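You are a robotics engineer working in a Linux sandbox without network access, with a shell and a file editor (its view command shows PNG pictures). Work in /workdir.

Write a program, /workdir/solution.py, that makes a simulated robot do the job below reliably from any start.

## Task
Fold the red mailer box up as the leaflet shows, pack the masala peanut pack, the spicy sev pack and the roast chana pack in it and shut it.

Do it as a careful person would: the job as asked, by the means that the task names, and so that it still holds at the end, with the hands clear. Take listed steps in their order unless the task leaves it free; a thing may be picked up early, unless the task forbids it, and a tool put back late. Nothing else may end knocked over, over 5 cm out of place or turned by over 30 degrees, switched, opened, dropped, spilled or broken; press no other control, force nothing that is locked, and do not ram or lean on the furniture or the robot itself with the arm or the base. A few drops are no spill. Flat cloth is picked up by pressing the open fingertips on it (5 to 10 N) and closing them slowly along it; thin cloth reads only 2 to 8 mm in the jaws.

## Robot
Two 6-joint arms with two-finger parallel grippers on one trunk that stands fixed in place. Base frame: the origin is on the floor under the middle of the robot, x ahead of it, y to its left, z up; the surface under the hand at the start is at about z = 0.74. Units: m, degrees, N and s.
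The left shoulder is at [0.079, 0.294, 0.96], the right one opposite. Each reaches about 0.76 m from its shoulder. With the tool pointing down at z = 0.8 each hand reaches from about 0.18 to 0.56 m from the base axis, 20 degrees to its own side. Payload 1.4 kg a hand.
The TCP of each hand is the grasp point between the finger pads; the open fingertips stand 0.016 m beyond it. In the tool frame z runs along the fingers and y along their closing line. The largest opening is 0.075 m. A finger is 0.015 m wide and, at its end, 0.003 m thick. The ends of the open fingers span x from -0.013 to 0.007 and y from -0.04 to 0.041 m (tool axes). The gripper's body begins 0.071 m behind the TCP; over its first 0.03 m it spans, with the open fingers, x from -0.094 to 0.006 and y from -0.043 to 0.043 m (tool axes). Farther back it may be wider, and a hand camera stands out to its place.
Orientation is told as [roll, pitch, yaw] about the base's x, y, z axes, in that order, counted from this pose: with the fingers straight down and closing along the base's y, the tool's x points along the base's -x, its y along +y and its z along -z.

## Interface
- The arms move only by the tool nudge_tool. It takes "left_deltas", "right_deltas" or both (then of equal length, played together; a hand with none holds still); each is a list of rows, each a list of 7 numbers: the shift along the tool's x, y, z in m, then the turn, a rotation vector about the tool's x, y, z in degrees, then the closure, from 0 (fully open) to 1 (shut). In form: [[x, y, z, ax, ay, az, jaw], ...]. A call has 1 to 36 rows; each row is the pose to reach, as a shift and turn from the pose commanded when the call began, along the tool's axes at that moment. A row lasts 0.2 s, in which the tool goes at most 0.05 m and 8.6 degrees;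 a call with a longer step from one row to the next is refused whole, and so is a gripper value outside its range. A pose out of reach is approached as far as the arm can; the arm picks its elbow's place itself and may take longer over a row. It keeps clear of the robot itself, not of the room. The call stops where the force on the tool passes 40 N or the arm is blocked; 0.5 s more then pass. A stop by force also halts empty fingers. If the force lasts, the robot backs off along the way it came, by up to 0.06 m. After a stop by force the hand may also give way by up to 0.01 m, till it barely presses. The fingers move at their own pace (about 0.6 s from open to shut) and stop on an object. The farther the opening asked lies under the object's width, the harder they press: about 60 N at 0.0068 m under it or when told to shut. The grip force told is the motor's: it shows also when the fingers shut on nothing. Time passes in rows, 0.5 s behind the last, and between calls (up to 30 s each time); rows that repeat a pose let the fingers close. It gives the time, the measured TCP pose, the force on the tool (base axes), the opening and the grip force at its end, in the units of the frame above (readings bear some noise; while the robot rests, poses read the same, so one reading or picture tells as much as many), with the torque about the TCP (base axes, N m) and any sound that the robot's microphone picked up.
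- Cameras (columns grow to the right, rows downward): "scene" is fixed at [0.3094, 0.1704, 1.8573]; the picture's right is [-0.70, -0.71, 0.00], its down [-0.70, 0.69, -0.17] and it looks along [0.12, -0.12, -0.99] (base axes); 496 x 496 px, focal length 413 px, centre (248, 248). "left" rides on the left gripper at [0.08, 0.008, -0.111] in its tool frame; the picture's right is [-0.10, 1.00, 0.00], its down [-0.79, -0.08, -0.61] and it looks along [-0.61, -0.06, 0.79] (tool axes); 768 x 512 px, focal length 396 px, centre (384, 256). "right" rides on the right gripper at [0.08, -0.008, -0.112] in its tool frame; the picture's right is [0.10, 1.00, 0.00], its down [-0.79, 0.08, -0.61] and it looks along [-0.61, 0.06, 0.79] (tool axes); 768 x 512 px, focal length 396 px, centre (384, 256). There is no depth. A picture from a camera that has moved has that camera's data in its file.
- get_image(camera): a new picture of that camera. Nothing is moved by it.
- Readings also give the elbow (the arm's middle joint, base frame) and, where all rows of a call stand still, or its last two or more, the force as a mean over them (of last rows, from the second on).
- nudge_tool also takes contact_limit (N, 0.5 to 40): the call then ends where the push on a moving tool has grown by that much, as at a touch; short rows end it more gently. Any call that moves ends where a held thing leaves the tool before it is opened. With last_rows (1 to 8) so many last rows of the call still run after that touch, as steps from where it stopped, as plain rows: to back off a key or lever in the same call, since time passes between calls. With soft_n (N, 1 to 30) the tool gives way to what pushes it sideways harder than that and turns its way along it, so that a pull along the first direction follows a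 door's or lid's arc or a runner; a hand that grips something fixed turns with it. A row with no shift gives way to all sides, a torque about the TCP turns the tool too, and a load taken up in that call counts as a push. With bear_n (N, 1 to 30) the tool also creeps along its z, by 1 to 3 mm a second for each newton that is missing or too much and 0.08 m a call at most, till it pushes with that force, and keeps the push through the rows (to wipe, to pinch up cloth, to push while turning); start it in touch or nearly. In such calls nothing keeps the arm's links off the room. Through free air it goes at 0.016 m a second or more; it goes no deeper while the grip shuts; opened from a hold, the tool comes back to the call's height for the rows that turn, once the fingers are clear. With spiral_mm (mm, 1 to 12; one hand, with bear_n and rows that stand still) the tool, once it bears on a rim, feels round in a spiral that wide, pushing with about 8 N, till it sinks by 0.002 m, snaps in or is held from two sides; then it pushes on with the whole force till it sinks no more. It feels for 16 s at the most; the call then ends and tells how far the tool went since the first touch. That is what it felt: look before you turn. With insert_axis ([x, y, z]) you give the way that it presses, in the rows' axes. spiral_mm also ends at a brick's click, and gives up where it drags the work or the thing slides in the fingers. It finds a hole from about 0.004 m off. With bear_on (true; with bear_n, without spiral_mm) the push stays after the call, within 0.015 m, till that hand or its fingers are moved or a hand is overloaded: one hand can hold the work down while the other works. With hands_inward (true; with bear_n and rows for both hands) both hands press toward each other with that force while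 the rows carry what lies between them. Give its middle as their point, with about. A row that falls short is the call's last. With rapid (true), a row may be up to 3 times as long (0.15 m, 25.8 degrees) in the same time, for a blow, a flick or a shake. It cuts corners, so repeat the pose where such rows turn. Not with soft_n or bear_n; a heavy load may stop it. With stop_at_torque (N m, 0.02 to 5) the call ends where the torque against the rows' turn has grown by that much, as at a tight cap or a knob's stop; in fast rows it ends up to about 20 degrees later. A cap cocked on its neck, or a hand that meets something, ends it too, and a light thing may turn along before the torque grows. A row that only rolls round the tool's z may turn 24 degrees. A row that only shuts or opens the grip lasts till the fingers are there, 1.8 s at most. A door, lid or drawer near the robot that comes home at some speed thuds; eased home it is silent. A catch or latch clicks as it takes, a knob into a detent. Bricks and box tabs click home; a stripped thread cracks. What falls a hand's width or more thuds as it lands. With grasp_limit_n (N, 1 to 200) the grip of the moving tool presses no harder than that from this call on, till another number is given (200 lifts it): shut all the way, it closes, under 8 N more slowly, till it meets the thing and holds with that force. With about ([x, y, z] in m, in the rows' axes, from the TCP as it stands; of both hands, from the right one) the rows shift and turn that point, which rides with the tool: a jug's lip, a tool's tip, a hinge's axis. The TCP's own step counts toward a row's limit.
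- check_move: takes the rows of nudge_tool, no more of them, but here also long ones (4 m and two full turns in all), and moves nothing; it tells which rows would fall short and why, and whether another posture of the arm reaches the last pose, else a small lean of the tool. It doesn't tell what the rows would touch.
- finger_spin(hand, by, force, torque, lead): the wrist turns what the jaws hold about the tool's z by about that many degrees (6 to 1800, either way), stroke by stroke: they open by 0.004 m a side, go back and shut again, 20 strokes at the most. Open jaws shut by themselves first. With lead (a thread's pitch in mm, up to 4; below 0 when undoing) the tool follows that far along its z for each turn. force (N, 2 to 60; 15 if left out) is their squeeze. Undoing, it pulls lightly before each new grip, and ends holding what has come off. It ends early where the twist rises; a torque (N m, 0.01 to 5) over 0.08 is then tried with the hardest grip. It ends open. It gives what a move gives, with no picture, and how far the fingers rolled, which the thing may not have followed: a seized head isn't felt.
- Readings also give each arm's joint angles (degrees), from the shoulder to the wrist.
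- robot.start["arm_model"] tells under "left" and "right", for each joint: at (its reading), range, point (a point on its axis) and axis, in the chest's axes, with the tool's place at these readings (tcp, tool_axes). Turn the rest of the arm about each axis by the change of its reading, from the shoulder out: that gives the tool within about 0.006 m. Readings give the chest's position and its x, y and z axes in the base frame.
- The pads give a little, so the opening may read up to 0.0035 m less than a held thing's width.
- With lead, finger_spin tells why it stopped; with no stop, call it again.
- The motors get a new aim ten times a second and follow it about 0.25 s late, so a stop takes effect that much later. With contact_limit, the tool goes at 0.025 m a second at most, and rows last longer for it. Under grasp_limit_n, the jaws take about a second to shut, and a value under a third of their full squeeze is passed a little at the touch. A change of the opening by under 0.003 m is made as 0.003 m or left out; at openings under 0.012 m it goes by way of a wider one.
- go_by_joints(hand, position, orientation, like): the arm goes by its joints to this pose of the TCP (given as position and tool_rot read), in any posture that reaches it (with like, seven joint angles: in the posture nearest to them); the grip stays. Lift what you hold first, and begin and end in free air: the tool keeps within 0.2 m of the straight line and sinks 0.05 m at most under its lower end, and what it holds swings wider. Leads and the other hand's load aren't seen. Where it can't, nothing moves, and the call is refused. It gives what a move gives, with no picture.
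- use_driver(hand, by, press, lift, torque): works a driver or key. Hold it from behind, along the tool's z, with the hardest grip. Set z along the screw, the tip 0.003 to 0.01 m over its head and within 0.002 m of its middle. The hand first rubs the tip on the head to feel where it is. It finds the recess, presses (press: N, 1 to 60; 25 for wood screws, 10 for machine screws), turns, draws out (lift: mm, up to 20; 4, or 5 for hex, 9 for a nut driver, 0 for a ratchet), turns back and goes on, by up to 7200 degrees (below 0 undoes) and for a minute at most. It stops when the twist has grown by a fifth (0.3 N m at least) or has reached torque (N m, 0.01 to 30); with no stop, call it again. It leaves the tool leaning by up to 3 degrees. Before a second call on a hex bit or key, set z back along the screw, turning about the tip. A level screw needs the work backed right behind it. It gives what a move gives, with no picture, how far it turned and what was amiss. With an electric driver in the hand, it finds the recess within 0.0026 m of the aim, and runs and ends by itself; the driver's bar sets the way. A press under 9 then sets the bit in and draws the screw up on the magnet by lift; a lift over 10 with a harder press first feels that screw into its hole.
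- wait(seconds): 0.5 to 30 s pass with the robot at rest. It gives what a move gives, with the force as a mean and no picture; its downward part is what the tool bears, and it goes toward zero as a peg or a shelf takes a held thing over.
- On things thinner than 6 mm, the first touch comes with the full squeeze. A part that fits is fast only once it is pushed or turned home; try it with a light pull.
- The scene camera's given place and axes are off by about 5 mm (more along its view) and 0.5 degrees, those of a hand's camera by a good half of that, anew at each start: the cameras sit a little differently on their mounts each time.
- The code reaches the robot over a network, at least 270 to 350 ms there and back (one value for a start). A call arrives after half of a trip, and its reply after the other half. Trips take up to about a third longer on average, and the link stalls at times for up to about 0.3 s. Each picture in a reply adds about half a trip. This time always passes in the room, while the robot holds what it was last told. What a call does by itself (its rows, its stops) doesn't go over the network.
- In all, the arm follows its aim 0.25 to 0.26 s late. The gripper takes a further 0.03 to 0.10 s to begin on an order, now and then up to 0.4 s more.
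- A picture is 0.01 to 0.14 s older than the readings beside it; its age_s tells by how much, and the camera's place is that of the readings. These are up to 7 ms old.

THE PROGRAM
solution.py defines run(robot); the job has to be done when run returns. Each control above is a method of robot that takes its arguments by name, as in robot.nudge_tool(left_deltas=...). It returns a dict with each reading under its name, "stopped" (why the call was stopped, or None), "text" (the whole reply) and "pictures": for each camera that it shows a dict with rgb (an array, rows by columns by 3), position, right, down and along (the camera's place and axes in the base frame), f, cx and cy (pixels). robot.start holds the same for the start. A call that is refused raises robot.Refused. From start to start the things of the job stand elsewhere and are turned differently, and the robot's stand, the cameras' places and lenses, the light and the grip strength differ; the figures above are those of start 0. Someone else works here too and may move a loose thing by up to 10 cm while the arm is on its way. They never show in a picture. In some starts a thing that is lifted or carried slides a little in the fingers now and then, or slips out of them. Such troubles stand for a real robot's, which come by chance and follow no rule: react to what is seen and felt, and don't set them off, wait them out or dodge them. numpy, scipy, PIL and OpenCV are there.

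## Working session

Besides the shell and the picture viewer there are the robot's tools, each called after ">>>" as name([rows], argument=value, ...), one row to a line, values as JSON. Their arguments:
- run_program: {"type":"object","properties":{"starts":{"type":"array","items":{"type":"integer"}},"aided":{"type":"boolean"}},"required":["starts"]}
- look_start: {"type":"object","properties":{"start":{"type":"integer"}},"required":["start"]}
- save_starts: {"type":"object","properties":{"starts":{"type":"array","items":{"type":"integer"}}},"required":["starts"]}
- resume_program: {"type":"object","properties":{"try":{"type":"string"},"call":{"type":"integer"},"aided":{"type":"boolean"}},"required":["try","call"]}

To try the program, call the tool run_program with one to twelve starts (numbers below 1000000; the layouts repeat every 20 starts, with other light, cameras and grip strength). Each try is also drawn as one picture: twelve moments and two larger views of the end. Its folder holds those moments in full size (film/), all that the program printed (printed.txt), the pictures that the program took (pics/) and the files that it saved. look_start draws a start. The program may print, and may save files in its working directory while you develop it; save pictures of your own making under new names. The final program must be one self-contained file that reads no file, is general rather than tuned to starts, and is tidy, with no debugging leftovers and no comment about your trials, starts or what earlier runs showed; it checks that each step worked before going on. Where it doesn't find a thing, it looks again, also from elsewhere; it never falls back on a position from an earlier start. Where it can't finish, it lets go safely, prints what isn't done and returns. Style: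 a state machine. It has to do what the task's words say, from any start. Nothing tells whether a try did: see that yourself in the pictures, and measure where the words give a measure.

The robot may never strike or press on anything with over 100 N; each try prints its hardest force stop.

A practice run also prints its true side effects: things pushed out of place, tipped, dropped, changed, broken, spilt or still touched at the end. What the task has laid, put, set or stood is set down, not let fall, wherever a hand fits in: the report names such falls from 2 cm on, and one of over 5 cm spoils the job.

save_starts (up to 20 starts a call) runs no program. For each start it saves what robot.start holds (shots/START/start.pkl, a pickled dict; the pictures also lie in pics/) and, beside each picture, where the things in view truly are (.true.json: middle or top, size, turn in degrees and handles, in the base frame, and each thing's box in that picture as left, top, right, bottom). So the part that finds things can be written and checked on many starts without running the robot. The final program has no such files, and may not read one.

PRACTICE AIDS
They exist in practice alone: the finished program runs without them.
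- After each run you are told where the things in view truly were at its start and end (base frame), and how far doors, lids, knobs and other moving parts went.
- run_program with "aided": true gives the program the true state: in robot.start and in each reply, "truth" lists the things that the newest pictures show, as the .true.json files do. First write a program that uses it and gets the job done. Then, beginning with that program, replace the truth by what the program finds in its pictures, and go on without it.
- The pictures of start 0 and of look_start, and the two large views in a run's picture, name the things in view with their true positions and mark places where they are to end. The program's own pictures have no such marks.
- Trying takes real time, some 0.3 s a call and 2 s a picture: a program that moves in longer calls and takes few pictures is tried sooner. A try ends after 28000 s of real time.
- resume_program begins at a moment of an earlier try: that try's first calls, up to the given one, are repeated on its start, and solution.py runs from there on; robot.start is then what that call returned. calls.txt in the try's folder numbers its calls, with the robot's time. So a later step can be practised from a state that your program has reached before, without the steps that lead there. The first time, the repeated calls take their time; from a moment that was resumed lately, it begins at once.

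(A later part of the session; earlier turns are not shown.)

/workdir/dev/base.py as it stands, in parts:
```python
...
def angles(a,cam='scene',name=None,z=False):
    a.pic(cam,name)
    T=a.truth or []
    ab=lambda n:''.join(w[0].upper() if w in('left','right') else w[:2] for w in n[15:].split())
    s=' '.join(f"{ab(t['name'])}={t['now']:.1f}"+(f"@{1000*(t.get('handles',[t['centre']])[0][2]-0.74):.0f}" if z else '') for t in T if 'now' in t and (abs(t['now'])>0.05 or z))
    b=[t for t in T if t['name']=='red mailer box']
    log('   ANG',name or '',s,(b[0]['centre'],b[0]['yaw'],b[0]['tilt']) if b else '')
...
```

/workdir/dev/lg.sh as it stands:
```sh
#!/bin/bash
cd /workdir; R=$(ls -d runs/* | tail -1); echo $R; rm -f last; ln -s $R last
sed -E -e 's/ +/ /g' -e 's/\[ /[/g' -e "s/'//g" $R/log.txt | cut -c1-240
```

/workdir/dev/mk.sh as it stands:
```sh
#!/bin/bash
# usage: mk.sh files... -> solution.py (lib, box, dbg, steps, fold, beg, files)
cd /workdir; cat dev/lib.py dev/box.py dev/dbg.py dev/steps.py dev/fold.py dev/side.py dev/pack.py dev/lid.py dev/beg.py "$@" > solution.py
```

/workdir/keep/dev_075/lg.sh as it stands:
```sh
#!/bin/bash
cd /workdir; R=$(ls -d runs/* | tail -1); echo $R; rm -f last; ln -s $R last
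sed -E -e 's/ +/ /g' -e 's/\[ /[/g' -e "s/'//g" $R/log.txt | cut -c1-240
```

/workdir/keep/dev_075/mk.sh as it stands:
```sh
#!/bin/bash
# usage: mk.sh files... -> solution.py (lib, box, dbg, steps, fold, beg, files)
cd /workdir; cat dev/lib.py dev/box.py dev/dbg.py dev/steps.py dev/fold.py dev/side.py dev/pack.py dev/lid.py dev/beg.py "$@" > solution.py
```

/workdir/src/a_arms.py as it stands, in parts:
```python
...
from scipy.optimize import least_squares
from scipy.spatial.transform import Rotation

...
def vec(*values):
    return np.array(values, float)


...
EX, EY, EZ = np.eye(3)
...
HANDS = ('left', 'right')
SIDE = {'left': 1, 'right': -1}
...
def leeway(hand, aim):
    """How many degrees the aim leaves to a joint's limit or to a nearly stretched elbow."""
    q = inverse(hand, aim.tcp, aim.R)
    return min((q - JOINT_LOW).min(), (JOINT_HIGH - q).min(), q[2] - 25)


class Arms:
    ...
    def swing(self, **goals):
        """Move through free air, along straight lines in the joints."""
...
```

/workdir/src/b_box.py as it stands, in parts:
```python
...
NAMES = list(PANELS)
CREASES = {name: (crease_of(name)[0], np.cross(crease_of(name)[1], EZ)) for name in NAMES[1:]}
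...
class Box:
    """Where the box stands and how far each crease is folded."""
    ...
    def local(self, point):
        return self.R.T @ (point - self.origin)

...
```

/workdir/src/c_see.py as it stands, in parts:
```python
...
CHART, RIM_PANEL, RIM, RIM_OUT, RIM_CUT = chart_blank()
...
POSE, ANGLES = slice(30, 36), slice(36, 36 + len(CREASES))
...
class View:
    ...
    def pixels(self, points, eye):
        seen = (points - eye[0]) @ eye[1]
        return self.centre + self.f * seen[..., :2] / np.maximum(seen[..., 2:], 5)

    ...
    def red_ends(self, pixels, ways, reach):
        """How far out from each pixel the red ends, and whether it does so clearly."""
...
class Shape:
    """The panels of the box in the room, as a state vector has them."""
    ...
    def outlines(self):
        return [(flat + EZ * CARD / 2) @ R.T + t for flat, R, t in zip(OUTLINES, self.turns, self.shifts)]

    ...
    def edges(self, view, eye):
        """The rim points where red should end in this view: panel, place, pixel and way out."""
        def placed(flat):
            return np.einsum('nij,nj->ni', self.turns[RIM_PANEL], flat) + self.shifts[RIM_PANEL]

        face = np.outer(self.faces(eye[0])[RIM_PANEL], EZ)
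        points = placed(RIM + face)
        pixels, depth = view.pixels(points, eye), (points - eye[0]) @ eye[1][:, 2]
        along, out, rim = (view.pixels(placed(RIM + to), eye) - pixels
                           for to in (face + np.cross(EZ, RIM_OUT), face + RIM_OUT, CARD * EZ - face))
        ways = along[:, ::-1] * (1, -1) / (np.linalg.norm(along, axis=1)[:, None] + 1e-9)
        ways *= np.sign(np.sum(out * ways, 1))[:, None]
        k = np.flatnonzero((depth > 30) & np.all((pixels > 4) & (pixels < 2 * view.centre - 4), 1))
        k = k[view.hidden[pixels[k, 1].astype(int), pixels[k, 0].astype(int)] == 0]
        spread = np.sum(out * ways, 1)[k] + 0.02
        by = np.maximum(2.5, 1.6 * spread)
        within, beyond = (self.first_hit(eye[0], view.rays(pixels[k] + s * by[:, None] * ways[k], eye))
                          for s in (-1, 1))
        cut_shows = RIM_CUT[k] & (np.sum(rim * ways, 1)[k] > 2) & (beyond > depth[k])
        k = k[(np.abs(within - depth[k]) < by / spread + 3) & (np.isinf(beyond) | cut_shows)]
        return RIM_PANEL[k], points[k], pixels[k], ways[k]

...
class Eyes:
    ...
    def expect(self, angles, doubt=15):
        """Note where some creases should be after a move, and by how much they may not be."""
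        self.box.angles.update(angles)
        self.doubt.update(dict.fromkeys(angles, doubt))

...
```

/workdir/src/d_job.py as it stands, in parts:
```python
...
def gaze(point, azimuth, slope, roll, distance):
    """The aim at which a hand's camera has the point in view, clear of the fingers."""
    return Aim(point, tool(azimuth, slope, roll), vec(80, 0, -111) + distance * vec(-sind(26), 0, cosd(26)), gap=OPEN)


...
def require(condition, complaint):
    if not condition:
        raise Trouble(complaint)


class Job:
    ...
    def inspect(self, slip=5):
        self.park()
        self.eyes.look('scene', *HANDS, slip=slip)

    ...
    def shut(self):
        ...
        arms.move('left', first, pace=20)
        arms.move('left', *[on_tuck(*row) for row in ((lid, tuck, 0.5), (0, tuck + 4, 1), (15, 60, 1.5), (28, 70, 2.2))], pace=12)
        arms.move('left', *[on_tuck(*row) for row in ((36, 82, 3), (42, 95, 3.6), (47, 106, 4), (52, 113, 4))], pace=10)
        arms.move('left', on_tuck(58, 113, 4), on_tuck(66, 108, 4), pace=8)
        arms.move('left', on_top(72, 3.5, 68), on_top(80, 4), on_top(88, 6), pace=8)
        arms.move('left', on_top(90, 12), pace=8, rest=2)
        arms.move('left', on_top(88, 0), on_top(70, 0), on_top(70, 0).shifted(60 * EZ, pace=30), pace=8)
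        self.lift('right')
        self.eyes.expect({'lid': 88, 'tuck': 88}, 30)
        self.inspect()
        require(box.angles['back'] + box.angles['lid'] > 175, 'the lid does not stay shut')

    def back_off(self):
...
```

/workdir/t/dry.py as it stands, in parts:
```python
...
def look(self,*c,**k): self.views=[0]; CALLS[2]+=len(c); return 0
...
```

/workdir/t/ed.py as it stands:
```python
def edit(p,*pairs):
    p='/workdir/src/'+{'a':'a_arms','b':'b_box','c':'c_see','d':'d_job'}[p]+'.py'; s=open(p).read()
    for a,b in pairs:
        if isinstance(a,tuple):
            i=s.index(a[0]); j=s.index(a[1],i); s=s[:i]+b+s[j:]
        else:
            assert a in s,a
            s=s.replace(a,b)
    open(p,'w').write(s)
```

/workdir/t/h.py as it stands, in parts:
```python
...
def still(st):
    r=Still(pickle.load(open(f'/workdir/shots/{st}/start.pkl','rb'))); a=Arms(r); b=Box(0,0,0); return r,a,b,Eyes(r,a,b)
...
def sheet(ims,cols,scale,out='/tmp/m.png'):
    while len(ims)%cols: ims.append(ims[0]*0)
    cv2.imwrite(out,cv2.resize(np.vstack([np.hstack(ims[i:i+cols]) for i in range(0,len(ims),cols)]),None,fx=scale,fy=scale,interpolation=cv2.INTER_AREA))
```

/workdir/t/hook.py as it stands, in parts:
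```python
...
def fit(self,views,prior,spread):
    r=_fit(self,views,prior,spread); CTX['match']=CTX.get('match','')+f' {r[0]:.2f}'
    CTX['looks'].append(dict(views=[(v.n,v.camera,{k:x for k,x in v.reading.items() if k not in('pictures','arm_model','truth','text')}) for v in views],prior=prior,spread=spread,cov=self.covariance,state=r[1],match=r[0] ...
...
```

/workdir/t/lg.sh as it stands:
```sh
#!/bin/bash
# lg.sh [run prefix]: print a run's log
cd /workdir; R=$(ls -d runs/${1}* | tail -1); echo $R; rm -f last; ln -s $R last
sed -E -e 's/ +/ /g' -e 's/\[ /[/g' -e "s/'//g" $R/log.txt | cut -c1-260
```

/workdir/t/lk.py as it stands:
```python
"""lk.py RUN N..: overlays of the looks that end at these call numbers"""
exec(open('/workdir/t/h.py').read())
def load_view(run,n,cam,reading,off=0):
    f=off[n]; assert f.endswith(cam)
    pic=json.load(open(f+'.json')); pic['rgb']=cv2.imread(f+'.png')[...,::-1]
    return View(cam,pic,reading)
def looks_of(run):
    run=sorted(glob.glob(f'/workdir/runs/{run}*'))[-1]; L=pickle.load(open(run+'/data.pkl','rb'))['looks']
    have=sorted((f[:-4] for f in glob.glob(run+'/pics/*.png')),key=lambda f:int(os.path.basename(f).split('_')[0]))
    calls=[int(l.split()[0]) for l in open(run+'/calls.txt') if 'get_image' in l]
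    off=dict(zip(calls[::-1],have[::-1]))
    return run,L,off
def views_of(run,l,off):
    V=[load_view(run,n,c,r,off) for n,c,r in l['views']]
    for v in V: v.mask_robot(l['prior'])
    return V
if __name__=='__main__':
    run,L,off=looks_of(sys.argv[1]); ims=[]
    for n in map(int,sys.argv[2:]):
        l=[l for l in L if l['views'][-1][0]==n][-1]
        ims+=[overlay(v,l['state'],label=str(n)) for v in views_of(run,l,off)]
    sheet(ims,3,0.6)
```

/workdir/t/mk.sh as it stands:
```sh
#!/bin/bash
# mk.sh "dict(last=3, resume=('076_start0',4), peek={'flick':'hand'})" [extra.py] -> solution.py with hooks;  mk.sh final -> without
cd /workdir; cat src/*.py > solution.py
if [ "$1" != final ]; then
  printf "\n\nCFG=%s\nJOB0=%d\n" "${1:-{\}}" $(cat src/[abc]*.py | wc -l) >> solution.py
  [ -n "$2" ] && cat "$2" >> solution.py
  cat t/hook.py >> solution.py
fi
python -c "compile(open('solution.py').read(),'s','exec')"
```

View /tmp/m.png

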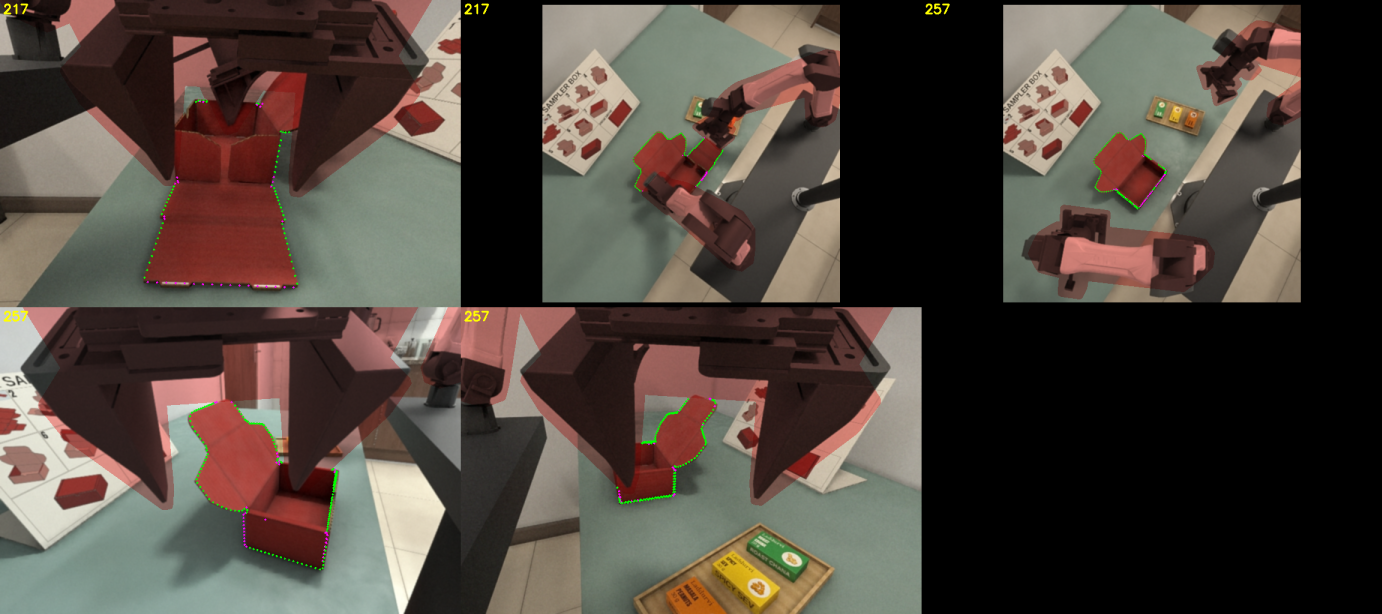

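```bash
cd /workdir; cat > t/ang.py <<'E'
exec(open('/workdir/t/lk.py').read().split("if __name__")[0])
run,L,off=looks_of(sys.argv[1])
for n in map(int,sys.argv[2:]):
    l=[l for l in L if l['views'][-1][0]==n][-1]; ang,b=l['truth']
    print(n,l['tag'],'match %.2f'%l['match'],l['state'][POSE],b)
    print('  ',' '.join(f"{k.replace('left ','L').replace('right ','R')}:{p:.0f}>{v:.1f}({ang.get(k,np.nan):.1f})" for k,p,v in zip(CREASES,l['prior'][ANGLES],l['state'][ANGLES]) if abs(v)>1))
    print('   err',l['state'][:30])
E
python t/ang.py 084 180 217 244 247 257 292
```

```text
180 inspect:79/close_side:452 match 0.91 [404.  188.4  12.1   0.   -0.1   0. ] [400. 184.  12.   0.]
   front:89>88.1(87.6) back:89>88.1(87.7) lid:-39>-38.2(-37.2) Lfront ear:90>90.0(89.5) Lback ear:90>90.0(89.5) Louter:90>90.0(89.6) Ltop:82>82.0(80.6) Linner:98>98.0(98.7) Rfront ear:-22>-22.6(nan) Rback ear:-43>-42.8(nan)
   err [ 1.5 -3.4 -0.4  0.1  0.1 -0.8  0.7  3.5  7.  -0.1  0.1  0.2  2.   1.7  3.7 -0.1 -0.1 -0.1 -1.1  0.2 -0.1 -0.1 -0.9  1.4  0.9 -0.2 -0.1 -1.4  1.8  2.5]
217 fold_ear:380/close_side:441 match 0.79 [375.3 191.   -3.1   0.    0.    0. ] [372. 187.  -3.   0.]
   front:87>87.4(88.3) back:87>87.5(87.9) lid:-37>-36.6(nan) Lfront ear:90>90.0(89.5) Lback ear:90>90.0(89.5) Louter:90>89.9(89.7) Ltop:82>82.0(81.3) Linner:98>98.0(99.1) Rfront ear:85>84.9(84.9) Rback ear:79>77.7(nan)
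   err [ 1.7 -4.4 -0.3  0.1  0.1 -0.8  0.6  3.5  7.1 -0.1  0.1  0.2  2.1  1.7  3.7 -0.1 -0.1 -0.1 -1.   0.3 -0.1 -0.1 -0.9  1.5  0.8 -0.2  0.  -1.5  1.9  2.6]
244 inspect:79/close_side:452 match 0.80 [379.5 193.6  -2.4   0.    0.    0. ] [374. 190.  -3.   0.]
   front:89>89.1(87.8) back:89>88.1(87.6) lid:-37>-37.2(-37.0) Lfront ear:90>90.0(89.5) Lback ear:90>90.0(89.5) Louter:90>89.9(89.6) Ltop:82>82.0(81.6) Linner:98>98.0(97.7) Rfront ear:90>90.0(nan) Rback ear:90>90.0(nan) Router:90>90.0(nan) Rtop:82>82.0(nan) Rinner:98>98.0(nan)
   err [ 1.5 -4.6 -0.4  0.1  0.1 -0.9  0.6  3.5  7.1 -0.1  0.1  0.2  2.1  1.7  3.7 -0.1 -0.1 -0.1 -0.9  0.2 -0.1 -0.2 -1.   1.4  0.9 -0.3  0.1 -1.6  1.9  2.5]
247 hover:87/touch_top:456 match 0.76 [383.2 193.5  -2.3   0.    0.   -0. ] [374. 190.  -3.   0.]
   front:89>88.9(87.8) back:88>89.0(87.6) lid:-37>-35.6(-37.0) Lfront ear:90>90.0(nan) Lback ear:90>90.0(nan) Louter:90>89.9(nan) Ltop:82>82.0(81.6) Linner:98>98.0(nan) Rfront ear:90>90.0(89.5) Rback ear:90>90.0(89.5) Router:90>89.8(89.6) Rtop:82>82.0(79.3) Rinner:98>98.0(100.0)
   err [ 1.5 -4.7 -0.4  0.1  0.1 -0.9  0.5  3.5  7.1 -0.1  0.1  0.2  2.2  1.8  3.1 -0.1 -0.1 -0.1 -1.   0.2 -0.1 -0.2 -1.   1.4  1.  -0.1  0.1 -1.8  1.8  2.6]
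257 inspect:79/lock_side:473 match 0.73 [380.4 193.5  -2.3  -0.    0.   -0. ] [374. 190.  -3.   0.]
   front:89>88.9(89.3) back:89>89.5(89.2) lid:-36>-36.5(-37.0) Lfront ear:90>90.0(nan) Lback ear:90>90.0(89.5) Louter:90>89.8(89.6) Ltop:82>82.0(81.6) Linner:98>98.0(97.7) Rfront ear:90>90.0(nan) Rback ear:90>90.0(nan) Router:90>89.8(nan) Rtop:82>82.0(nan) Rinner:98>98.0(nan)
   err [ 1.2 -4.8 -0.4  0.1  0.1 -0.9  0.5  3.5  7.1 -0.1  0.1  0.2  2.2  1.8  3.2 -0.1 -0.1 -0.1 -0.9  0.2 -0.1 -0.3 -1.   1.4  1.  -0.1  0.1 -1.9  1.8  2.6]
292 inspect:79/fold_right_wing:525 match 0.92 [411.3  71.5  27.1  -0.   -0.    0. ] [406.  67.  26.   0.]
   front:89>89.3(89.5) back:89>89.3(nan) lid:-40>-39.4(nan) Lfront ear:90>90.0(nan) Lback ear:90>90.0(nan) Louter:90>89.8(89.6) Ltop:82>82.0(82.1) Linner:98>98.0(97.2) Rfront ear:90>90.0(nan) Rback ear:90>90.0(89.5) Rwing:88>88.1(89.2) Router:90>89.6(89.6) Rtop:82>82.0(85.8) Rinner:98>98.0(93.6)
   err [ 1.4 -5.4 -0.3  0.   0.1 -0.9  0.5  3.4  7.2 -0.1  0.1  0.2  2.2  1.8  3.1 -0.1 -0.1 -0.2 -1.   0.2 -0.1 -0.2 -1.   1.5  1.  -0.2  0.  -1.9  1.9  2.5]
```

```bash
cd /workdir; cat > t/zoom.py <<'E'
"""zoom.py RUN N..: cropped overlays"""
exec(open('/workdir/t/lk.py').read().split("if __name__")[0])
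def crop(v,state,play=0,label=''):
    eye=v.eye(state,play); P=v.pixels(np.concatenate(Shape(state).outlines()),eye); lo,hi=np.clip(P.min(0)-12,0,None),np.minimum(P.max(0)+12,2*v.centre)
    k=min(640/(hi-lo).max(),5); M=np.array([[k,0,-lo[0]*k],[0,k,-lo[1]*k]])
    im=cv2.warpAffine(np.clip(v.rgb[...,::-1]*1.4*(1-0.35*v.hidden[...,None]*vec(1,1,0)),0,255).astype(np.uint8),M,(640,640),flags=cv2.INTER_CUBIC)
    _,_,u,n=Shape(state).edges(v,eye); o,ok=v.red_ends(u,n,3)
    for p,oo,g in zip(u,o,ok): cv2.circle(im,tuple(int(x*16) for x in (p-lo)*k),24,(0,255,0) if g and abs(oo)<2 else (255,0,255) if g else (255,255,0),-1,shift=4)
    if v.camera!='scene': im=im[::-1,::-1].copy()
    cv2.putText(im,label,(5,22),0,0.7,(0,255,255),2); return im
if __name__=='__main__':
    run,L,off=looks_of(sys.argv[1]); ims=[]
    for n in map(int,sys.argv[2:]):
        l=[l for l in L if l['views'][-1][0]==n][-1]
        ims+=[crop(v,l['state'],l['state'][ANGLES.stop:].reshape(-1,6)[k],str(n)) for k,v in enumerate(views_of(run,l,off))]
    sheet(ims,3,0.8)
E
python t/zoom.py 084 257 247
```

```text
(no output)
```

View /tmp/m.png

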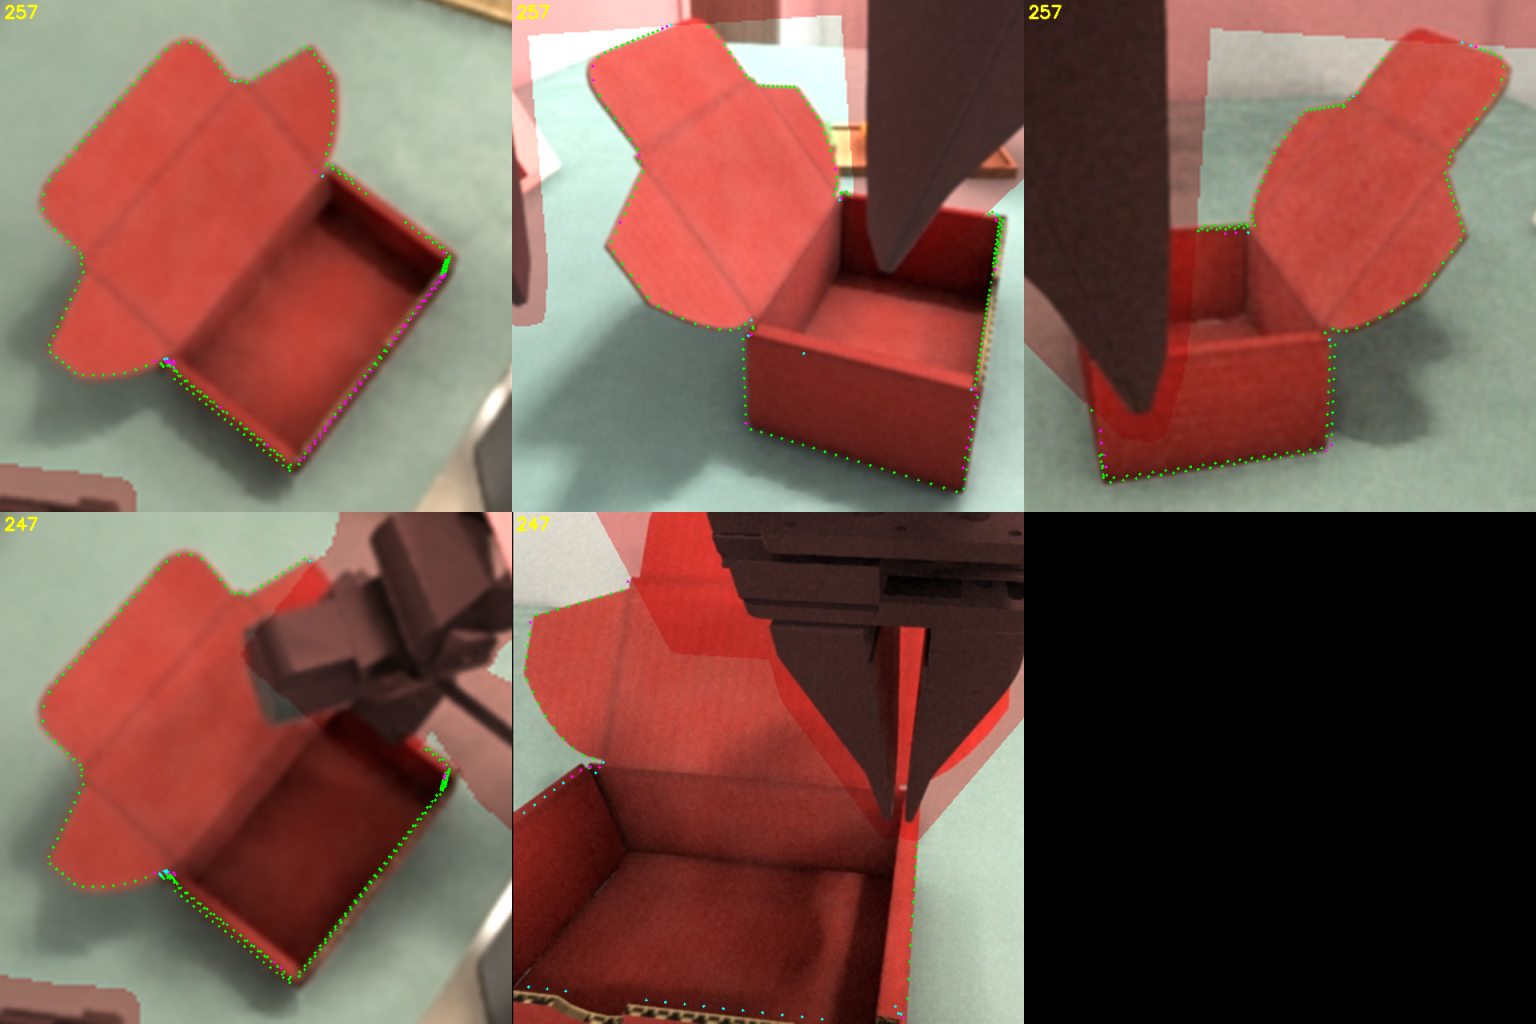

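```bash
cd /workdir; cat > t/bench.py <<'E'
"""bench.py RUN.. : refit stored looks with the present source; errors relative to each run's common error"""
exec(open('/workdir/t/lk.py').read().split("if __name__")[0])
import multiprocessing as mp
def one(job):
    run,l,off=job
    try: V=views_of(run,l,off)
    except Exception as e: return None
    r,a,b,E=still(0); E.covariance=l['cov']; t=time.process_time()
    m,s,c=E.fit(V,l['prior'],l['spread']); return m,s,time.process_time()-t
if __name__=='__main__':
    allE=[];allO=[]
    for name in sys.argv[1:]:
        run,L,off=looks_of(name); L=[l for l in L if l['truth'][1] is not None and l['prior'][ANGLES].max()>3]
        with mp.Pool(2) as p: R=p.map(one,[(run,l,off) for l in L])
        L,R=zip(*[(l,r) for l,r in zip(L,R) if r])
        E=np.array([r[1][POSE][:3]-l['truth'][1][:3] for l,r in zip(L,R)]); O=np.array([l['state'][POSE][:3]-l['truth'][1][:3] for l in L])
        med=np.median(E,0); E-=med; O-=med; allE+=list(E); allO+=list(O)
        print(run[-10:],'common',med,'rms new',E.std(0).round(2),'old',O.std(0).round(2),'match %.3f old %.3f'%(np.mean([r[0] for r in R]),np.mean([l['match'] for l in L])),'t %.1f'%np.mean([r[2] for r in R]))
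        for l,r,e,o in zip(L,R,E,O):
            ang=l['truth'][0]; bad=[f'{k}:{v:.0f}({ang[k]:.0f})' for k,v in zip(CREASES,r[1][ANGLES]) if k in ang and abs(v-ang[k])>(14 if 'ear' in k or 'top' in k or 'inner' in k else 5)]
            if np.abs(e).max()>3 or np.abs(o).max()>3 or bad or r[0]<.72: print('   ',l['views'][-1][0],l['tag'],''.join(c[0] for _,c,_ in l['views']),'%.2f(%.2f)'%(r[0],l['match']),e,o,*bad)
E
time python t/bench.py 084 085 083_start1 083_start2 083_start3 083_start4
```

```text
084_start2 common [4.7 4.  0.7] rms new [2.1 0.8 0.5] old [2.1 0.8 0.5] match 0.862 old 0.861 t 1.1
    131 hover:87/hold_front:338 sr 0.83(0.83) [-3.7  0.  -0. ] [-3.7  0.  -0. ]
    142 fold_ear:380/close_side:440 ls 0.90(0.90) [-3.9 -1.9  0.2] [-3.9 -1.9  0.2]
    149 fold_ear:380/close_side:441 ls 0.89(0.89) [-4.3 -2.   0.3] [-4.3 -2.   0.3]
    247 hover:87/touch_top:456 sr 0.76(0.76) [ 4.6 -0.5  0. ] [ 4.5 -0.5 -0. ]
085_start2 common [5.6 4.  1.5] rms new [0.6 0.5 0.3] old [0.7 0.5 0.2] match 0.855 old 0.866 t 1.0
    420 inspect:79/shut:664 slr 0.83(0.91) [-1.4 -0.7 -0.7] [-1.5 -0.7 -0.6] left wing:83(89)
083_start1 common [ 3.2 -5.2 -1. ] rms new [2.5 1.2 0.6] old [4.8 2.4 0.9] match 0.820 old 0.792 t 1.1
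    216 inspect:80/close_side:460 slr 0.92(0.92) [ 3.3  1.6 -0.3] [ 3.3  1.6 -0.3]
    231 fold_ear:380/close_side:447 rs 0.83(0.83) [ 3.3  3.  -0.6] [ 3.3  3.  -0.6]
    238 fold_ear:380/close_side:448 rs 0.77(0.77) [ 3.4  3.1 -0.7] [ 3.4  3.1 -0.7]
    262 inspect:80/close_side:460 slr 0.78(0.78) [5.6 0.3 0.7] [5.6 0.3 0.7]
    264 hover:88/hold_side:350 s 0.86(0.86) [6.2 0.  0.8] [6.2 0.  0.8]
    308 fold_left_flaps:545 ls 0.79(0.39) [-3.4  1.6 -1.8] [-0.6 14.2 -5.2]
    308 fold_left_flaps:545 ls 0.79(0.79) [-4.  -0.4 -1.4] [-4.  -0.4 -1.4]
    319 inspect:80/fold_left_flaps:549 slr 0.83(0.83) [-0.6 -1.9  0.2] [-0.7 -1.9  0.2] left wing:73(40)
    338 inspect:80/back_off:664 slr 0.82(0.82) [-0.9 -0.8 -0. ] [-0.9 -0.8 -0. ] left wing:67(40)
    349 hover:88/stow:592 s 0.59(0.59) [-1.1 -0.4  0.5] [-1.1 -0.4  0.5] left wing:67(40)
    349 hover:88/stow:592 s 0.60(0.60) [-1.4 -0.5  0.5] [-1.4 -0.5  0.5] left wing:67(40)
    365 hover:88/stow:592 s 0.58(0.59) [-0.8 -0.   0.4] [-0.8 -0.   0.5]
    365 hover:88/stow:592 s 0.59(0.59) [-0.9  0.   0.4] [-0.9  0.   0.4]
    372 hover:88/make_room:602 s 0.53(0.53) [-1.1 -0.2  1. ] [-1.2 -0.   1.2] right wing:91(80)
    372 hover:88/make_room:602 s 0.53(0.53) [-0.7 -0.2  1.2] [-0.7 -0.2  1.2] right wing:91(80)
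    386 hover:88/stow:592 s 0.49(0.49) [-1.5  0.2  1.1] [-1.5  0.2  1.2] left wing:67(40) right wing:91(80)
    386 hover:88/stow:592 s 0.49(0.49) [-1.6  0.2  1.1] [-1.6  0.1  1. ] left wing:67(40) right wing:91(80)
    395 inspect:80/shut:638 slr 0.81(0.81) [-0.9 -0.5  0.5] [-0.9 -0.5  0.5] left wing:63(40) right wing:90(80)
    397 hover:88/steady_box:535 s 0.66(0.65) [-0.9 -0.9  0.4] [-0.9 -0.9  0.4] right wing:90(80)
    412 inspect:80/shut:652 slr 0.91(0.54) [-0.2 -1.1 -0.4] [13.6 -4.2  0.5] left wing:63(30)
    412 inspect:80/shut:652 slr 0.90(0.90) [-1.3 -0.2 -0.4] [-1.3 -0.2 -0.4] left wing:63(30)
    422 inspect:80/back_off:664 slr 0.93(0.93) [-1.5  0.2 -0.4] [-1.5  0.2 -0.4] left wing:63(30)
    426 inspect:80/shut:638 slr 0.90(0.90) [-1.5  0.2 -0.4] [-1.5  0.2 -0.4] left wing:63(30)
    428 hover:88/hold_side:350 s 0.61(0.61) [ 9.   4.2 -0.5] [ 9.   4.2 -0.5] tuck:49(76) left wing:63(30)
    433 carry:118/hold_side:353 sr 0.86(0.86) [-2.2 -1.3  0.5] [-2.2 -1.3  0.5] tuck:49(59) left wing:63(21)
    441 inspect:80/steady_box:534 slr 0.88(0.88) [ 0.  -0.4  0.1] [ 0.  -0.4  0.1] left wing:63(28)
    458 inspect:80/shut:652 slr 0.86(0.51) [ 0.7 -0.1 -0.3] [18.  -1.  -0.7] left wing:63(28)
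    458 inspect:80/shut:652 slr 0.87(0.87) [-0.1  0.3 -0.3] [-0.1  0.3 -0.3] left wing:63(28)
    468 inspect:80/back_off:664 slr 0.88(0.88) [-0.2  0.4 -0.2] [-0.2  0.4 -0.2] left wing:63(28)
    472 inspect:80/shut:638 slr 0.88(0.88) [-0.1  0.3 -0.2] [-0.1  0.3 -0.2] left wing:62(28)
    474 hover:88/hold_side:350 s 0.68(0.68) [ 9.8  4.3 -0.3] [ 9.8  4.3 -0.3] tuck:53(81) left wing:62(28)
    479 carry:118/hold_side:353 sr 0.85(0.85) [-1.5 -1.3  0.2] [-1.5 -1.3  0.2] tuck:53(63) left wing:62(21)
    487 inspect:80/steady_box:534 slr 0.84(0.84) [-0.1 -0.3  0. ] [-0.1 -0.3  0. ] left wing:63(28)
    504 inspect:80/shut:652 slr 0.86(0.36) [ 1.1 -0.4  0.5] [23.5 -4.5  0.6] left wing:62(28)
    504 inspect:80/shut:652 slr 0.78(0.84) [ 0.6 -0.2  0.3] [ 0.7 -0.2  0.4] tuck:111(56) left wing:63(28)
083_start2 common [2.  3.9 0.5] rms new [1.1 1.1 0.4] old [1.1 1.1 0.4] match 0.878 old 0.878 t 1.4
    214 inspect:80/back_off:664 slr 0.83(0.83) [ 2.4  1.3 -0.8] [ 2.4  1.3 -0.9] left outer:-0(90) left top:0(70) left inner:0(109)
    216 hover:88/hold_front:338 s 0.80(0.80) [ 2.8  2.1 -1.1] [ 2.8  2.1 -1.1] left outer:-0(90) left top:0(70) left inner:0(109)
    249 inspect:80/back_off:664 slr 0.83(0.83) [ 1.9  0.3 -0.5] [ 2.   0.3 -0.5] left outer:-0(13) left top:0(56) left inner:0(66)
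083_start3 common [-1.3 -3.5 -0.1] rms new [0.5 0.8 0.3] old [0.5 0.8 0.3] match 0.910 old 0.910 t 1.3
    237 inspect:80/back_off:664 slr 0.79(0.79) [0.7 0.  0.4] [0.7 0.  0.4] left outer:-0(90) left top:0(69) left inner:0(109)
    239 hover:88/hold_front:338 s 0.75(0.75) [0.5 0.2 0.3] [0.5 0.2 0.3] left top:0(69) left inner:0(109)
    309 inspect:80/back_off:664 slr 0.83(0.83) [ 0.5  0.5 -0.3] [ 0.5  0.5 -0.3] left outer:-0(13) left top:0(47) left inner:0(58)
083_start4 common [-11.5  -3.5  -0.8] rms new [0.8 3.3 0.2] old [3.  4.5 1.3] match 0.705 old 0.655 t 1.7
    117 inspect:80/back_off:664 slr 0.19(0.23) [ -1.7 -10.9   0.5] [-5.1 -9.4 -2.5] front:61(70) back:15(88) lid:4(-32) left back ear:0(-42) right back ear:-0(-42)
    117 inspect:80/back_off:664 slr 0.54(0.32) [-0.1  0.6  0.3] [ 2.  -4.7  0.2] back:14(88) lid:4(-32) left back ear:0(-42) right back ear:-0(-42)
    127 inspect:80/back_off:664 slr 0.31(0.24) [ 1.2 -1.   0. ] [ -8.  -13.1  -3.8] front:62(70) back:16(88) lid:5(-32) left back ear:0(-42) right back ear:-0(-42)
    127 inspect:80/back_off:664 slr 0.55(0.29) [-0.2  0.5  0.3] [ 0.1 -5.1 -0.5] back:14(88) lid:4(-32) left back ear:0(-42) right back ear:-0(-42)
real	1m31.216s
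user	2m43.057s
sys	0m1.059s
```

```bash
cd /workdir; cat > /tmp/p.py <<'E'
exec(open('/workdir/t/lk.py').read().split("if __name__")[0])
run,L,off=looks_of('084'); l=[l for l in L if l['views'][-1][0]==247][-1]
V=views_of(run,l,off); v=V[0]; st=l['state']; eye=v.eye(st); p,pts,u,n=Shape(st).edges(v,eye)
import collections; print(collections.Counter(NAMES[k] for k in p))
np.set_printoptions(precision=2)
for name in('front','base'):
  for i in np.flatnonzero(p==NAMES.index(name))[::6]:
    s=np.arange(-5,8.); x,y=(u[i]+s[:,None]*n[i]).T
    print(name,Box(*st[POSE][:3]).local(pts[i]).round(),map_coordinates(v.red,(y,x),order=1))
E
python /tmp/p.py
```

```text
Counter({'front': 39, 'tuck': 35, 'base': 31, 'left outer': 23, 'left wing': 22, 'left top': 18, 'left back ear': 13, 'right outer': 13, 'right wing': 10, 'back': 9, 'right front ear': 9, 'left front ear': 8, 'lid': 4, 'right top': 4, 'left inner': 2})
front [-59. -90.  63.] [0.65 0.64 0.59 0.55 0.51 0.45 0.34 0.19 0.03 0.   0.   0.   0.  ]
front [-58. -90.  24.] [0.56 0.56 0.56 0.54 0.49 0.39 0.23 0.08 0.01 0.   0.   0.   0.  ]
front [-58. -74.   1.] [0.51 0.51 0.5  0.45 0.35 0.24 0.19 0.16 0.08 0.01 0.   0.   0.  ]
front [-58. -37.   1.] [0.51 0.5  0.49 0.47 0.41 0.31 0.27 0.25 0.18 0.07 0.   0.   0.  ]
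front [-58.  -0.   1.] [0.52 0.52 0.51 0.46 0.34 0.18 0.12 0.11 0.07 0.01 0.   0.   0.  ]
front [-58.  37.   1.] [0.54 0.54 0.52 0.44 0.27 0.1  0.07 0.07 0.04 0.   0.   0.   0.  ]
front [-58.  74.   1.] [0.55 0.52 0.5  0.44 0.32 0.18 0.14 0.12 0.05 0.   0.   0.   0.  ]
base [-53.  93.   3.] [0.46 0.43 0.42 0.43 0.43 0.35 0.16 0.02 0.   0.   0.   0.   0.  ]
base [-56. -60.   3.] [0.51 0.51 0.49 0.47 0.42 0.34 0.25 0.21 0.17 0.07 0.01 0.   0.  ]
base [-56. -24.   3.] [0.53 0.54 0.53 0.51 0.47 0.37 0.26 0.23 0.21 0.13 0.03 0.   0.  ]
base [-56.  12.   3.] [0.56 0.54 0.55 0.55 0.51 0.32 0.17 0.14 0.13 0.04 0.   0.   0.  ]
base [-56.  48.   3.] [0.52 0.52 0.52 0.5  0.39 0.21 0.12 0.11 0.11 0.03 0.   0.   0.  ]
base [-56.  84.   3.] [0.52 0.52 0.51 0.48 0.4  0.29 0.18 0.13 0.07 0.   0.   0.   0.  ]
```

```bash
cd /workdir; cp -r src keep/src_085; python - <<'E'
exec(open('t/ed.py').read())
edit('c',("""        spread = np.sum(out * ways, 1)[k] + 0.02
""","""        cuts = k[RIM_CUT[k]]  # a brown cut edge close in front of a point would be taken for it
        veiled = (cdist(pixels[k], pixels[cuts]) < 4) & (depth[k, None] > depth[cuts] + 20)
        k = k[~veiled.any(1) & (np.linalg.norm(along[k], axis=1) > 0.15)]
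        spread = np.sum(out * ways, 1)[k] + 0.02
"""))
edit('a',("from scipy.spatial.transform","from scipy.spatial.distance import cdist\nfrom scipy.spatial.transform"))
E
python t/bench.py 084 085 083_start1 083_start2 083_start3 | grep -v wing:
```

```text
084_start2 common [3.5 3.8 0.6] rms new [1.4 0.7 0.5] old [2.1 0.8 0.5] match 0.923 old 0.861 t 1.4
    149 fold_ear:380/close_side:441 ls 0.91(0.89) [-2.5 -1.4  0.4] [-3.1 -1.8  0.5]
    247 hover:87/touch_top:456 sr 0.85(0.76) [ 0.1 -0.4  0. ] [ 5.7 -0.3  0.1]
    260 hover:87/hold_side:350 sl 0.87(0.77) [ 1.3 -0.4 -0.4] [ 3.7 -0.8 -0.1]
085_start2 common [5.3 4.  1.4] rms new [0.7 0.6 0.2] old [0.7 0.5 0.2] match 0.871 old 0.866 t 1.3
083_start1 common [ 3.6 -5.  -1. ] rms new [2.3 1.3 0.5] old [4.8 2.4 0.9] match 0.887 old 0.792 t 1.3
    238 fold_ear:380/close_side:448 rs 0.94(0.77) [ 2.4  2.9 -0.6] [ 3.   2.9 -0.7]
    262 inspect:80/close_side:460 slr 0.93(0.78) [1.7 0.5 0.3] [5.3 0.1 0.7]
    264 hover:88/hold_side:350 s 0.98(0.86) [3.4 0.2 0.5] [ 5.8 -0.2  0.7]
    308 fold_left_flaps:545 ls 0.86(0.39) [ 0.7  4.3 -1.7] [-1.  14.  -5.2]
    308 fold_left_flaps:545 ls 0.90(0.79) [-3.4 -0.  -1.3] [-4.3 -0.6 -1.4]
083_start2 common [2.  3.9 0.5] rms new [0.4 1.  0.3] old [1.1 1.1 0.4] match 0.896 old 0.878 t 1.3
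    214 inspect:80/back_off:664 slr 0.83(0.83) [ 0.1  0.1 -0.5] [ 2.4  1.3 -0.9] left outer:-0(90) left top:0(70) left inner:0(109)
    216 hover:88/hold_front:338 s 0.72(0.80) [ 0.4  1.1 -0.7] [ 2.8  2.1 -1.1] left outer:-0(90) left top:0(70) left inner:0(109)
    249 inspect:80/back_off:664 slr 0.86(0.83) [ 0.7  0.4 -0.4] [ 2.   0.3 -0.5] left outer:-0(13) left top:0(56) left inner:0(66)
083_start3 common [-1.3 -3.5 -0.1] rms new [0.5 0.8 0.3] old [0.5 0.8 0.3] match 0.915 old 0.910 t 1.1
    237 inspect:80/back_off:664 slr 0.79(0.79) [ 1.  -0.2  0.4] [ 0.7 -0.1  0.4] left outer:-0(90) left top:0(69) left inner:0(109)
    239 hover:88/hold_front:338 s 0.73(0.75) [ 0.3 -0.1  0.4] [0.5 0.1 0.3] left top:0(69) left inner:0(109)
    309 inspect:80/back_off:664 slr 0.84(0.83) [ 0.8  1.  -0.3] [ 0.5  0.5 -0.3] left outer:-0(13) left top:0(47) left inner:0(58)
```

```bash
cd /workdir; cat > /tmp/p.py <<'E'
exec(open('/workdir/t/h.py').read())
b=Box(412,70,28)
for hand,azs in(('left',(-62,-70,-80,-90)),('right',(60,70,80,90))):
  for az in azs:
    print(hand,az,[(sl,d,round(leeway(hand,gaze(b.origin+45*EZ,az,sl,0,d)))) for sl in(42,48,55) for d in(300,340)], b.local(gaze(b.origin+45*EZ,az,45,0,320).tcp))
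E
python /tmp/p.py; t/mk.sh "dict(tries=1,last=5,resume=('083_start4',4))"; grep '==' runs/083_start4/log.txt
```

```text
left -62 [(42, 300, 28), (42, 340, 28), (48, 300, 35), (48, 340, 34), (55, 300, 43), (55, 340, 43)] [ -0.  167.5 127.3]
left -70 [(42, 300, 38), (42, 340, 40), (48, 300, 43), (48, 340, 44), (55, 300, 50), (55, 340, 47)] [ 23.3 165.9 127.3]
left -80 [(42, 300, 39), (42, 340, 29), (48, 300, 44), (48, 340, 35), (55, 300, 47), (55, 340, 38)] [ 51.8 159.3 127.3]
left -90 [(42, 300, 24), (42, 340, 15), (48, 300, 30), (48, 340, 21), (55, 300, 35), (55, 340, 28)] [ 78.6 147.9 127.3]
right 60 [(42, 300, 32), (42, 340, 27), (48, 300, 42), (48, 340, 37), (55, 300, 54), (55, 340, 49)] [-142.1  -88.8  127.3]
right 70 [(42, 300, 40), (42, 340, 36), (48, 300, 48), (48, 340, 44), (55, 300, 59), (55, 340, 56)] [-124.5 -112.1  127.3]
right 80 [(42, 300, 49), (42, 340, 46), (48, 300, 55), (48, 340, 53), (55, 300, 58), (55, 340, 53)] [-103.1 -132.   127.3]
right 90 [(42, 300, 43), (42, 340, 42), (48, 300, 50), (48, 340, 48), (55, 300, 48), (55, 340, 42)] [ -78.6 -147.9  127.3]
== 0 find the blank #0 t0 real0
== 1 lay the blank ready #25 t47 real44
== 2 prop the lid up #41 t78 real95
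== 3 fold the front wall #62 t121 real148
== 4 fold the back wall #86 t169 real199
```

>>> resume_program(try="083_start4", call=86, aided=true)

```text
start 4: the program ran to its end; ended at 260 s after 44 calls; force stops 0; side effects: none; picture: runs/086_start4/film.png
truly, at the start (base frame, m): red mailer box middle [0.435, 0.221, 0.741], turned -56.0 degrees; masala peanut pack middle [0.404, -0.216, 0.757], turned -70.0 degrees; red mailer box inside top [0.438, 0.223, 0.743], turned -56.0 degrees; spicy sev pack middle [0.474, -0.187, 0.757], turned -67.0 degrees; roast chana pack middle [0.544, -0.157, 0.757], turned -64.0 degrees; red mailer box front wall middle [0.361, 0.171, 0.741], turned to 0.0 degrees (shut 90.0, open 0.0); red mailer box left front ear middle [0.298, 0.267, 0.741], turned to -0.0 degrees (shut 90.0, open 0.0); red mailer box right front ear middle [0.426, 0.077, 0.741], turned to -0.0 degrees (shut 90.0, open 0.0); red mailer box left outer wall middle [0.364, 0.326, 0.741], turned to -0.0 degrees (shut 90.0, open 0.0); red mailer box right outer wall middle [0.505, 0.117, 0.741], turned to -0.0 degrees (shut 90.0, open 0.0); red mailer box left wall top middle [0.344, 0.355, 0.741], turned to 0.0 degrees (shut 90.0, open 0.0); red mailer box back wall middle [0.508, 0.271, 0.741], turned to -0.0 degrees (shut 90.0, open 0.0); red mailer box right wall top middle [0.525, 0.087, 0.741], turned to 0.0 degrees (shut 90.0, open 0.0); red mailer box left back ear middle [0.443, 0.365, 0.741], turned to 0.0 degrees (shut 90.0, open 0.0); red mailer box left inner wall middle [0.324, 0.385, 0.741], turned to 0.0 degrees (shut 90.0, open 0.0); red mailer box right back ear middle [0.572, 0.175, 0.741], turned to 0.0 degrees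 (shut 90.0, open 0.0)
truly, at the end (base frame, m): red mailer box middle [0.415, 0.193, 0.741], turned -77.0 degrees; masala peanut pack middle [0.404, -0.216, 0.757], turned -70.0 degrees; red mailer box inside top [0.419, 0.193, 0.743], turned -77.0 degrees; spicy sev pack middle [0.474, -0.187, 0.757], turned -67.0 degrees; roast chana pack middle [0.544, -0.157, 0.757], turned -64.0 degrees; red mailer box left lid wing middle [0.495, 0.319, 0.844], turned to 0.6 degrees (shut 90.0, open 0.0); red mailer box left inner wall middle [0.372, 0.385, 0.742], turned to 0.0 degrees (shut 90.0, open 0.0); red mailer box left wall top middle [0.379, 0.35, 0.742], turned to 0.0 degrees (shut 90.0, open 0.0); red mailer box left back ear middle [0.467, 0.316, 0.77], turned to -41.6 degrees (shut 90.0, open 0.0); pack tray middle [0.474, -0.187, 0.747], turned -67.0 degrees; red mailer box left outer wall middle [0.387, 0.316, 0.742], turned to 0.0 degrees (shut 90.0, open 0.0); red mailer box left front ear middle [0.322, 0.289, 0.771], turned to -14.1 degrees (shut 90.0, open 0.0); red mailer box lid middle [0.518, 0.216, 0.844], turned to -37.5 degrees (shut 90.0, open 0.0); red mailer box tuck flap middle [0.577, 0.229, 0.902], turned to -1.4 degrees (shut 90.0, open 0.0); red mailer box back wall middle [0.475, 0.206, 0.774], turned to 81.5 degrees (shut 90.0, open 0.0); red mailer box right inner wall middle [0.458, 0.0, 0.742], turned to -0.0 degrees (shut 90.0, open 0.0)
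truly, parts that move: red mailer box front wall turns from 90 (shut) to 0 (open) degrees: 0 at the start, 0 to 149.2 on the way, 77.6 at the end; red mailer box left front ear turns from 90 (shut) to 0 (open) degrees: -0 at the start, -35 to 0.1 on the way, -14.1 at the end; red mailer box right front ear turns from 90 (shut) to 0 (open) degrees: -0 at the start, -35 to 0.1 on the way, -14.1 at the end; red mailer box left outer wall turns from 90 (shut) to 0 (open) degrees: -0 at the start, -0 to 1 on the way, 0 at the end; red mailer box right outer wall turns from 90 (shut) to 0 (open) degrees: -0 at the start, -0 to 0.6 on the way, 0.5 at the end; red mailer box left wall top turns from 90 (shut) to 0 (open) degrees: 0 at the start, 0 to 0 on the way, 0 at the end; red mailer box back wall turns from 90 (shut) to 0 (open) degrees: -0 at the start, -0 to 160.3 on the way, 81.5 at the end; red mailer box right wall top turns from 90 (shut) to 0 (open) degrees: 0 at the start, 0 to 0 on the way, -0 at the end
```

```bash
cd /workdir; t/lg.sh 086 | cut -c1-200
```

```text
runs/086_start4
== 4 fold the back wall #86 t169 real159
s #87 fold_back:294 l at[324 20 62] e[0 0 0] w75
s #88 hover:86/fold_back:295 r at[-18 0 95] e[0 0 0] w0
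L #90 hover:87/fold_back:295 sr 0.91 [401 113 86] d[-11.9 -4.3 -1.1] tilt14.0 
s #91 press:92/fold_back:296 r at[-20 -1 51] e[-2 -1 3] w0
m #92 press:93/fold_back:296 r at[-18 0 3] e[0 0 4] w0
m #93 press:96/fold_back:296 r at[-18 0 0] e[0 1 -3] w0
m #94 press:96/fold_back:296 r at[-19 4 -5] e[-1 4 -6] w0
m #95 fold_back:298 r at[-27 9 -8] e[-9 8 -8] w0
L #97 fold_back:300 sl 0.88 [401 110 86] d[-12. -2.6 -1. ] front67 Lfe-15~10 Rfe-16(-13)
m #98 fold_back:302 l at[229 21 13] e[1 1 -1] w75
m #99 raise_lid:232/fold_back:303 l at[-3 19 176] e[0 -1 1] w75
m #100 fold_back:304 l at[239 21 162] e[-2 1 0] w75
m #101 fold_back:305 l at[105 19 39] e[2 -1 2] w0
m #102 drive:181/overfold:193 l at[29 26 44] e[0 6 -1] w0
m #103 overfold:195/fold_back:306 l at[22 26 41] e[2 6 -7] w0
m #104 overfold:195/fold_back:306 l at[15 27 35] e[1 7 -7] w0
m #105 overfold:195/fold_back:306 l at[10 29 29] e[3 9 -5] w0
m #106 overfold:195/fold_back:306 l at[8 31 23] e[5 11 -4] w0
m #107 overfold:195/fold_back:306 l at[5 34 15] e[3 14 -10] w0
m #108 overfold:198/fold_back:306 l at[129 21 80] e[-1 1 -3] w0
m #109 fold_back:309 r at[-29 11 -11] e[-13 10 -12] w0
m #110 fold_back:310 r at[-16 -1 -4] e[0 -2 -5] w0
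m #111 lift:100/fold_back:311 r at[-16 -3 98] e[0 -2 2] w0
s #112 fold_back:312 l at[258 22 132] e[-2 2 2] w0
s #113 park:75/inspect:78 l at[329 35 202] e[0 1 -3] w75
s #113 park:75/inspect:78 r at[-328 50 205] e[1 1 0] w75
L #116 inspect:79/fold_back:313 slr 0.95 [404 113 87] d[-11.7 -3.5 -0.2] front69 back87 lid-37 Lfe-15 Lbe-42 Rfe-13 Rbe-43
== 5 turn the box #116 t229 real241
s #117 hover:86/turn_box:322 l at[-70 25 158] e[2 0 0] w60
L #119 hover:87/turn_box:322 sl 0.94 [405 112 87] d[-10.9 -4.4 -0.1] 
m #120 turn_box:323 l at[-66 25 41] e[-2 0 3] w60
j #121 turn_box:324 l (0, 25) w2.4
m #122 carry:115/turn_box:325 l at[82 74 38] e[-3 -4 0] w3
L #124 carry:117/turn_box:325 sr 0.97 [404 188 12] d[-10.8 -5.4 -0.8] front69(78)
j #125 turn_box:326 l (38,) w37.7
m #126 turn_box:327 l at[-73 86 205] e[1 1 -3] w38
s #127 park:75/inspect:78 l at[41 250 205] e[1 1 0] w75
s #127 park:75/inspect:78 r at[-156 -377 205] e[1 0 0] w75
L #130 inspect:79/turn_box:329 slr 0.96 [405 188 12] d[-10.3 -5.4 -0.9] front79
== 6 close the left side #130 t258 real287
STOP
t258 real287 calls130 off [-0.2 0. 0.4 2. -1.4 2.7] [-0.8 0.9 0. 4.1 -0.5 -2.9]
```

```bash
cd /workdir; python - <<'E'
exec(open('t/ed.py').read())
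edit('d',("""        self.eyes.expect({'lid': 88, 'tuck': 88}, 30)
        self.inspect()
        require(box.angles['back'] + box.angles['lid'] > 175, 'the lid does not stay shut')
""","""        self.eyes.expect({'lid': 91, 'tuck': 88}, 25)
        arms.swing(**{hand: [gaze(box.origin + 45 * EZ, -SIDE[hand] * 75, 45, 0, 340)] for hand in HANDS})
        self.eyes.look('scene', *HANDS)
        require(box.angles['back'] + box.angles['lid'] > 175, 'the lid does not stay shut')
"""))
E
python t/dry.py 0 2>&1 | tail -8; t/mk.sh "dict(tries=2)"
```

```text
0 hover:86/turn_box:322  MARGIN(3, 'l', array([ 39.,  50.,  49.,  85., 102.,  47.]))
0 wring:489/fold_tuck:553  MARGIN(-3, 'l', array([ 15.,  27., 160., -91.,  68., -80.]))
0 hover:86/touch_top:456/shut:648 r.f19-wingR:10
calls, rows, pictures [287, 1868, 104]
```

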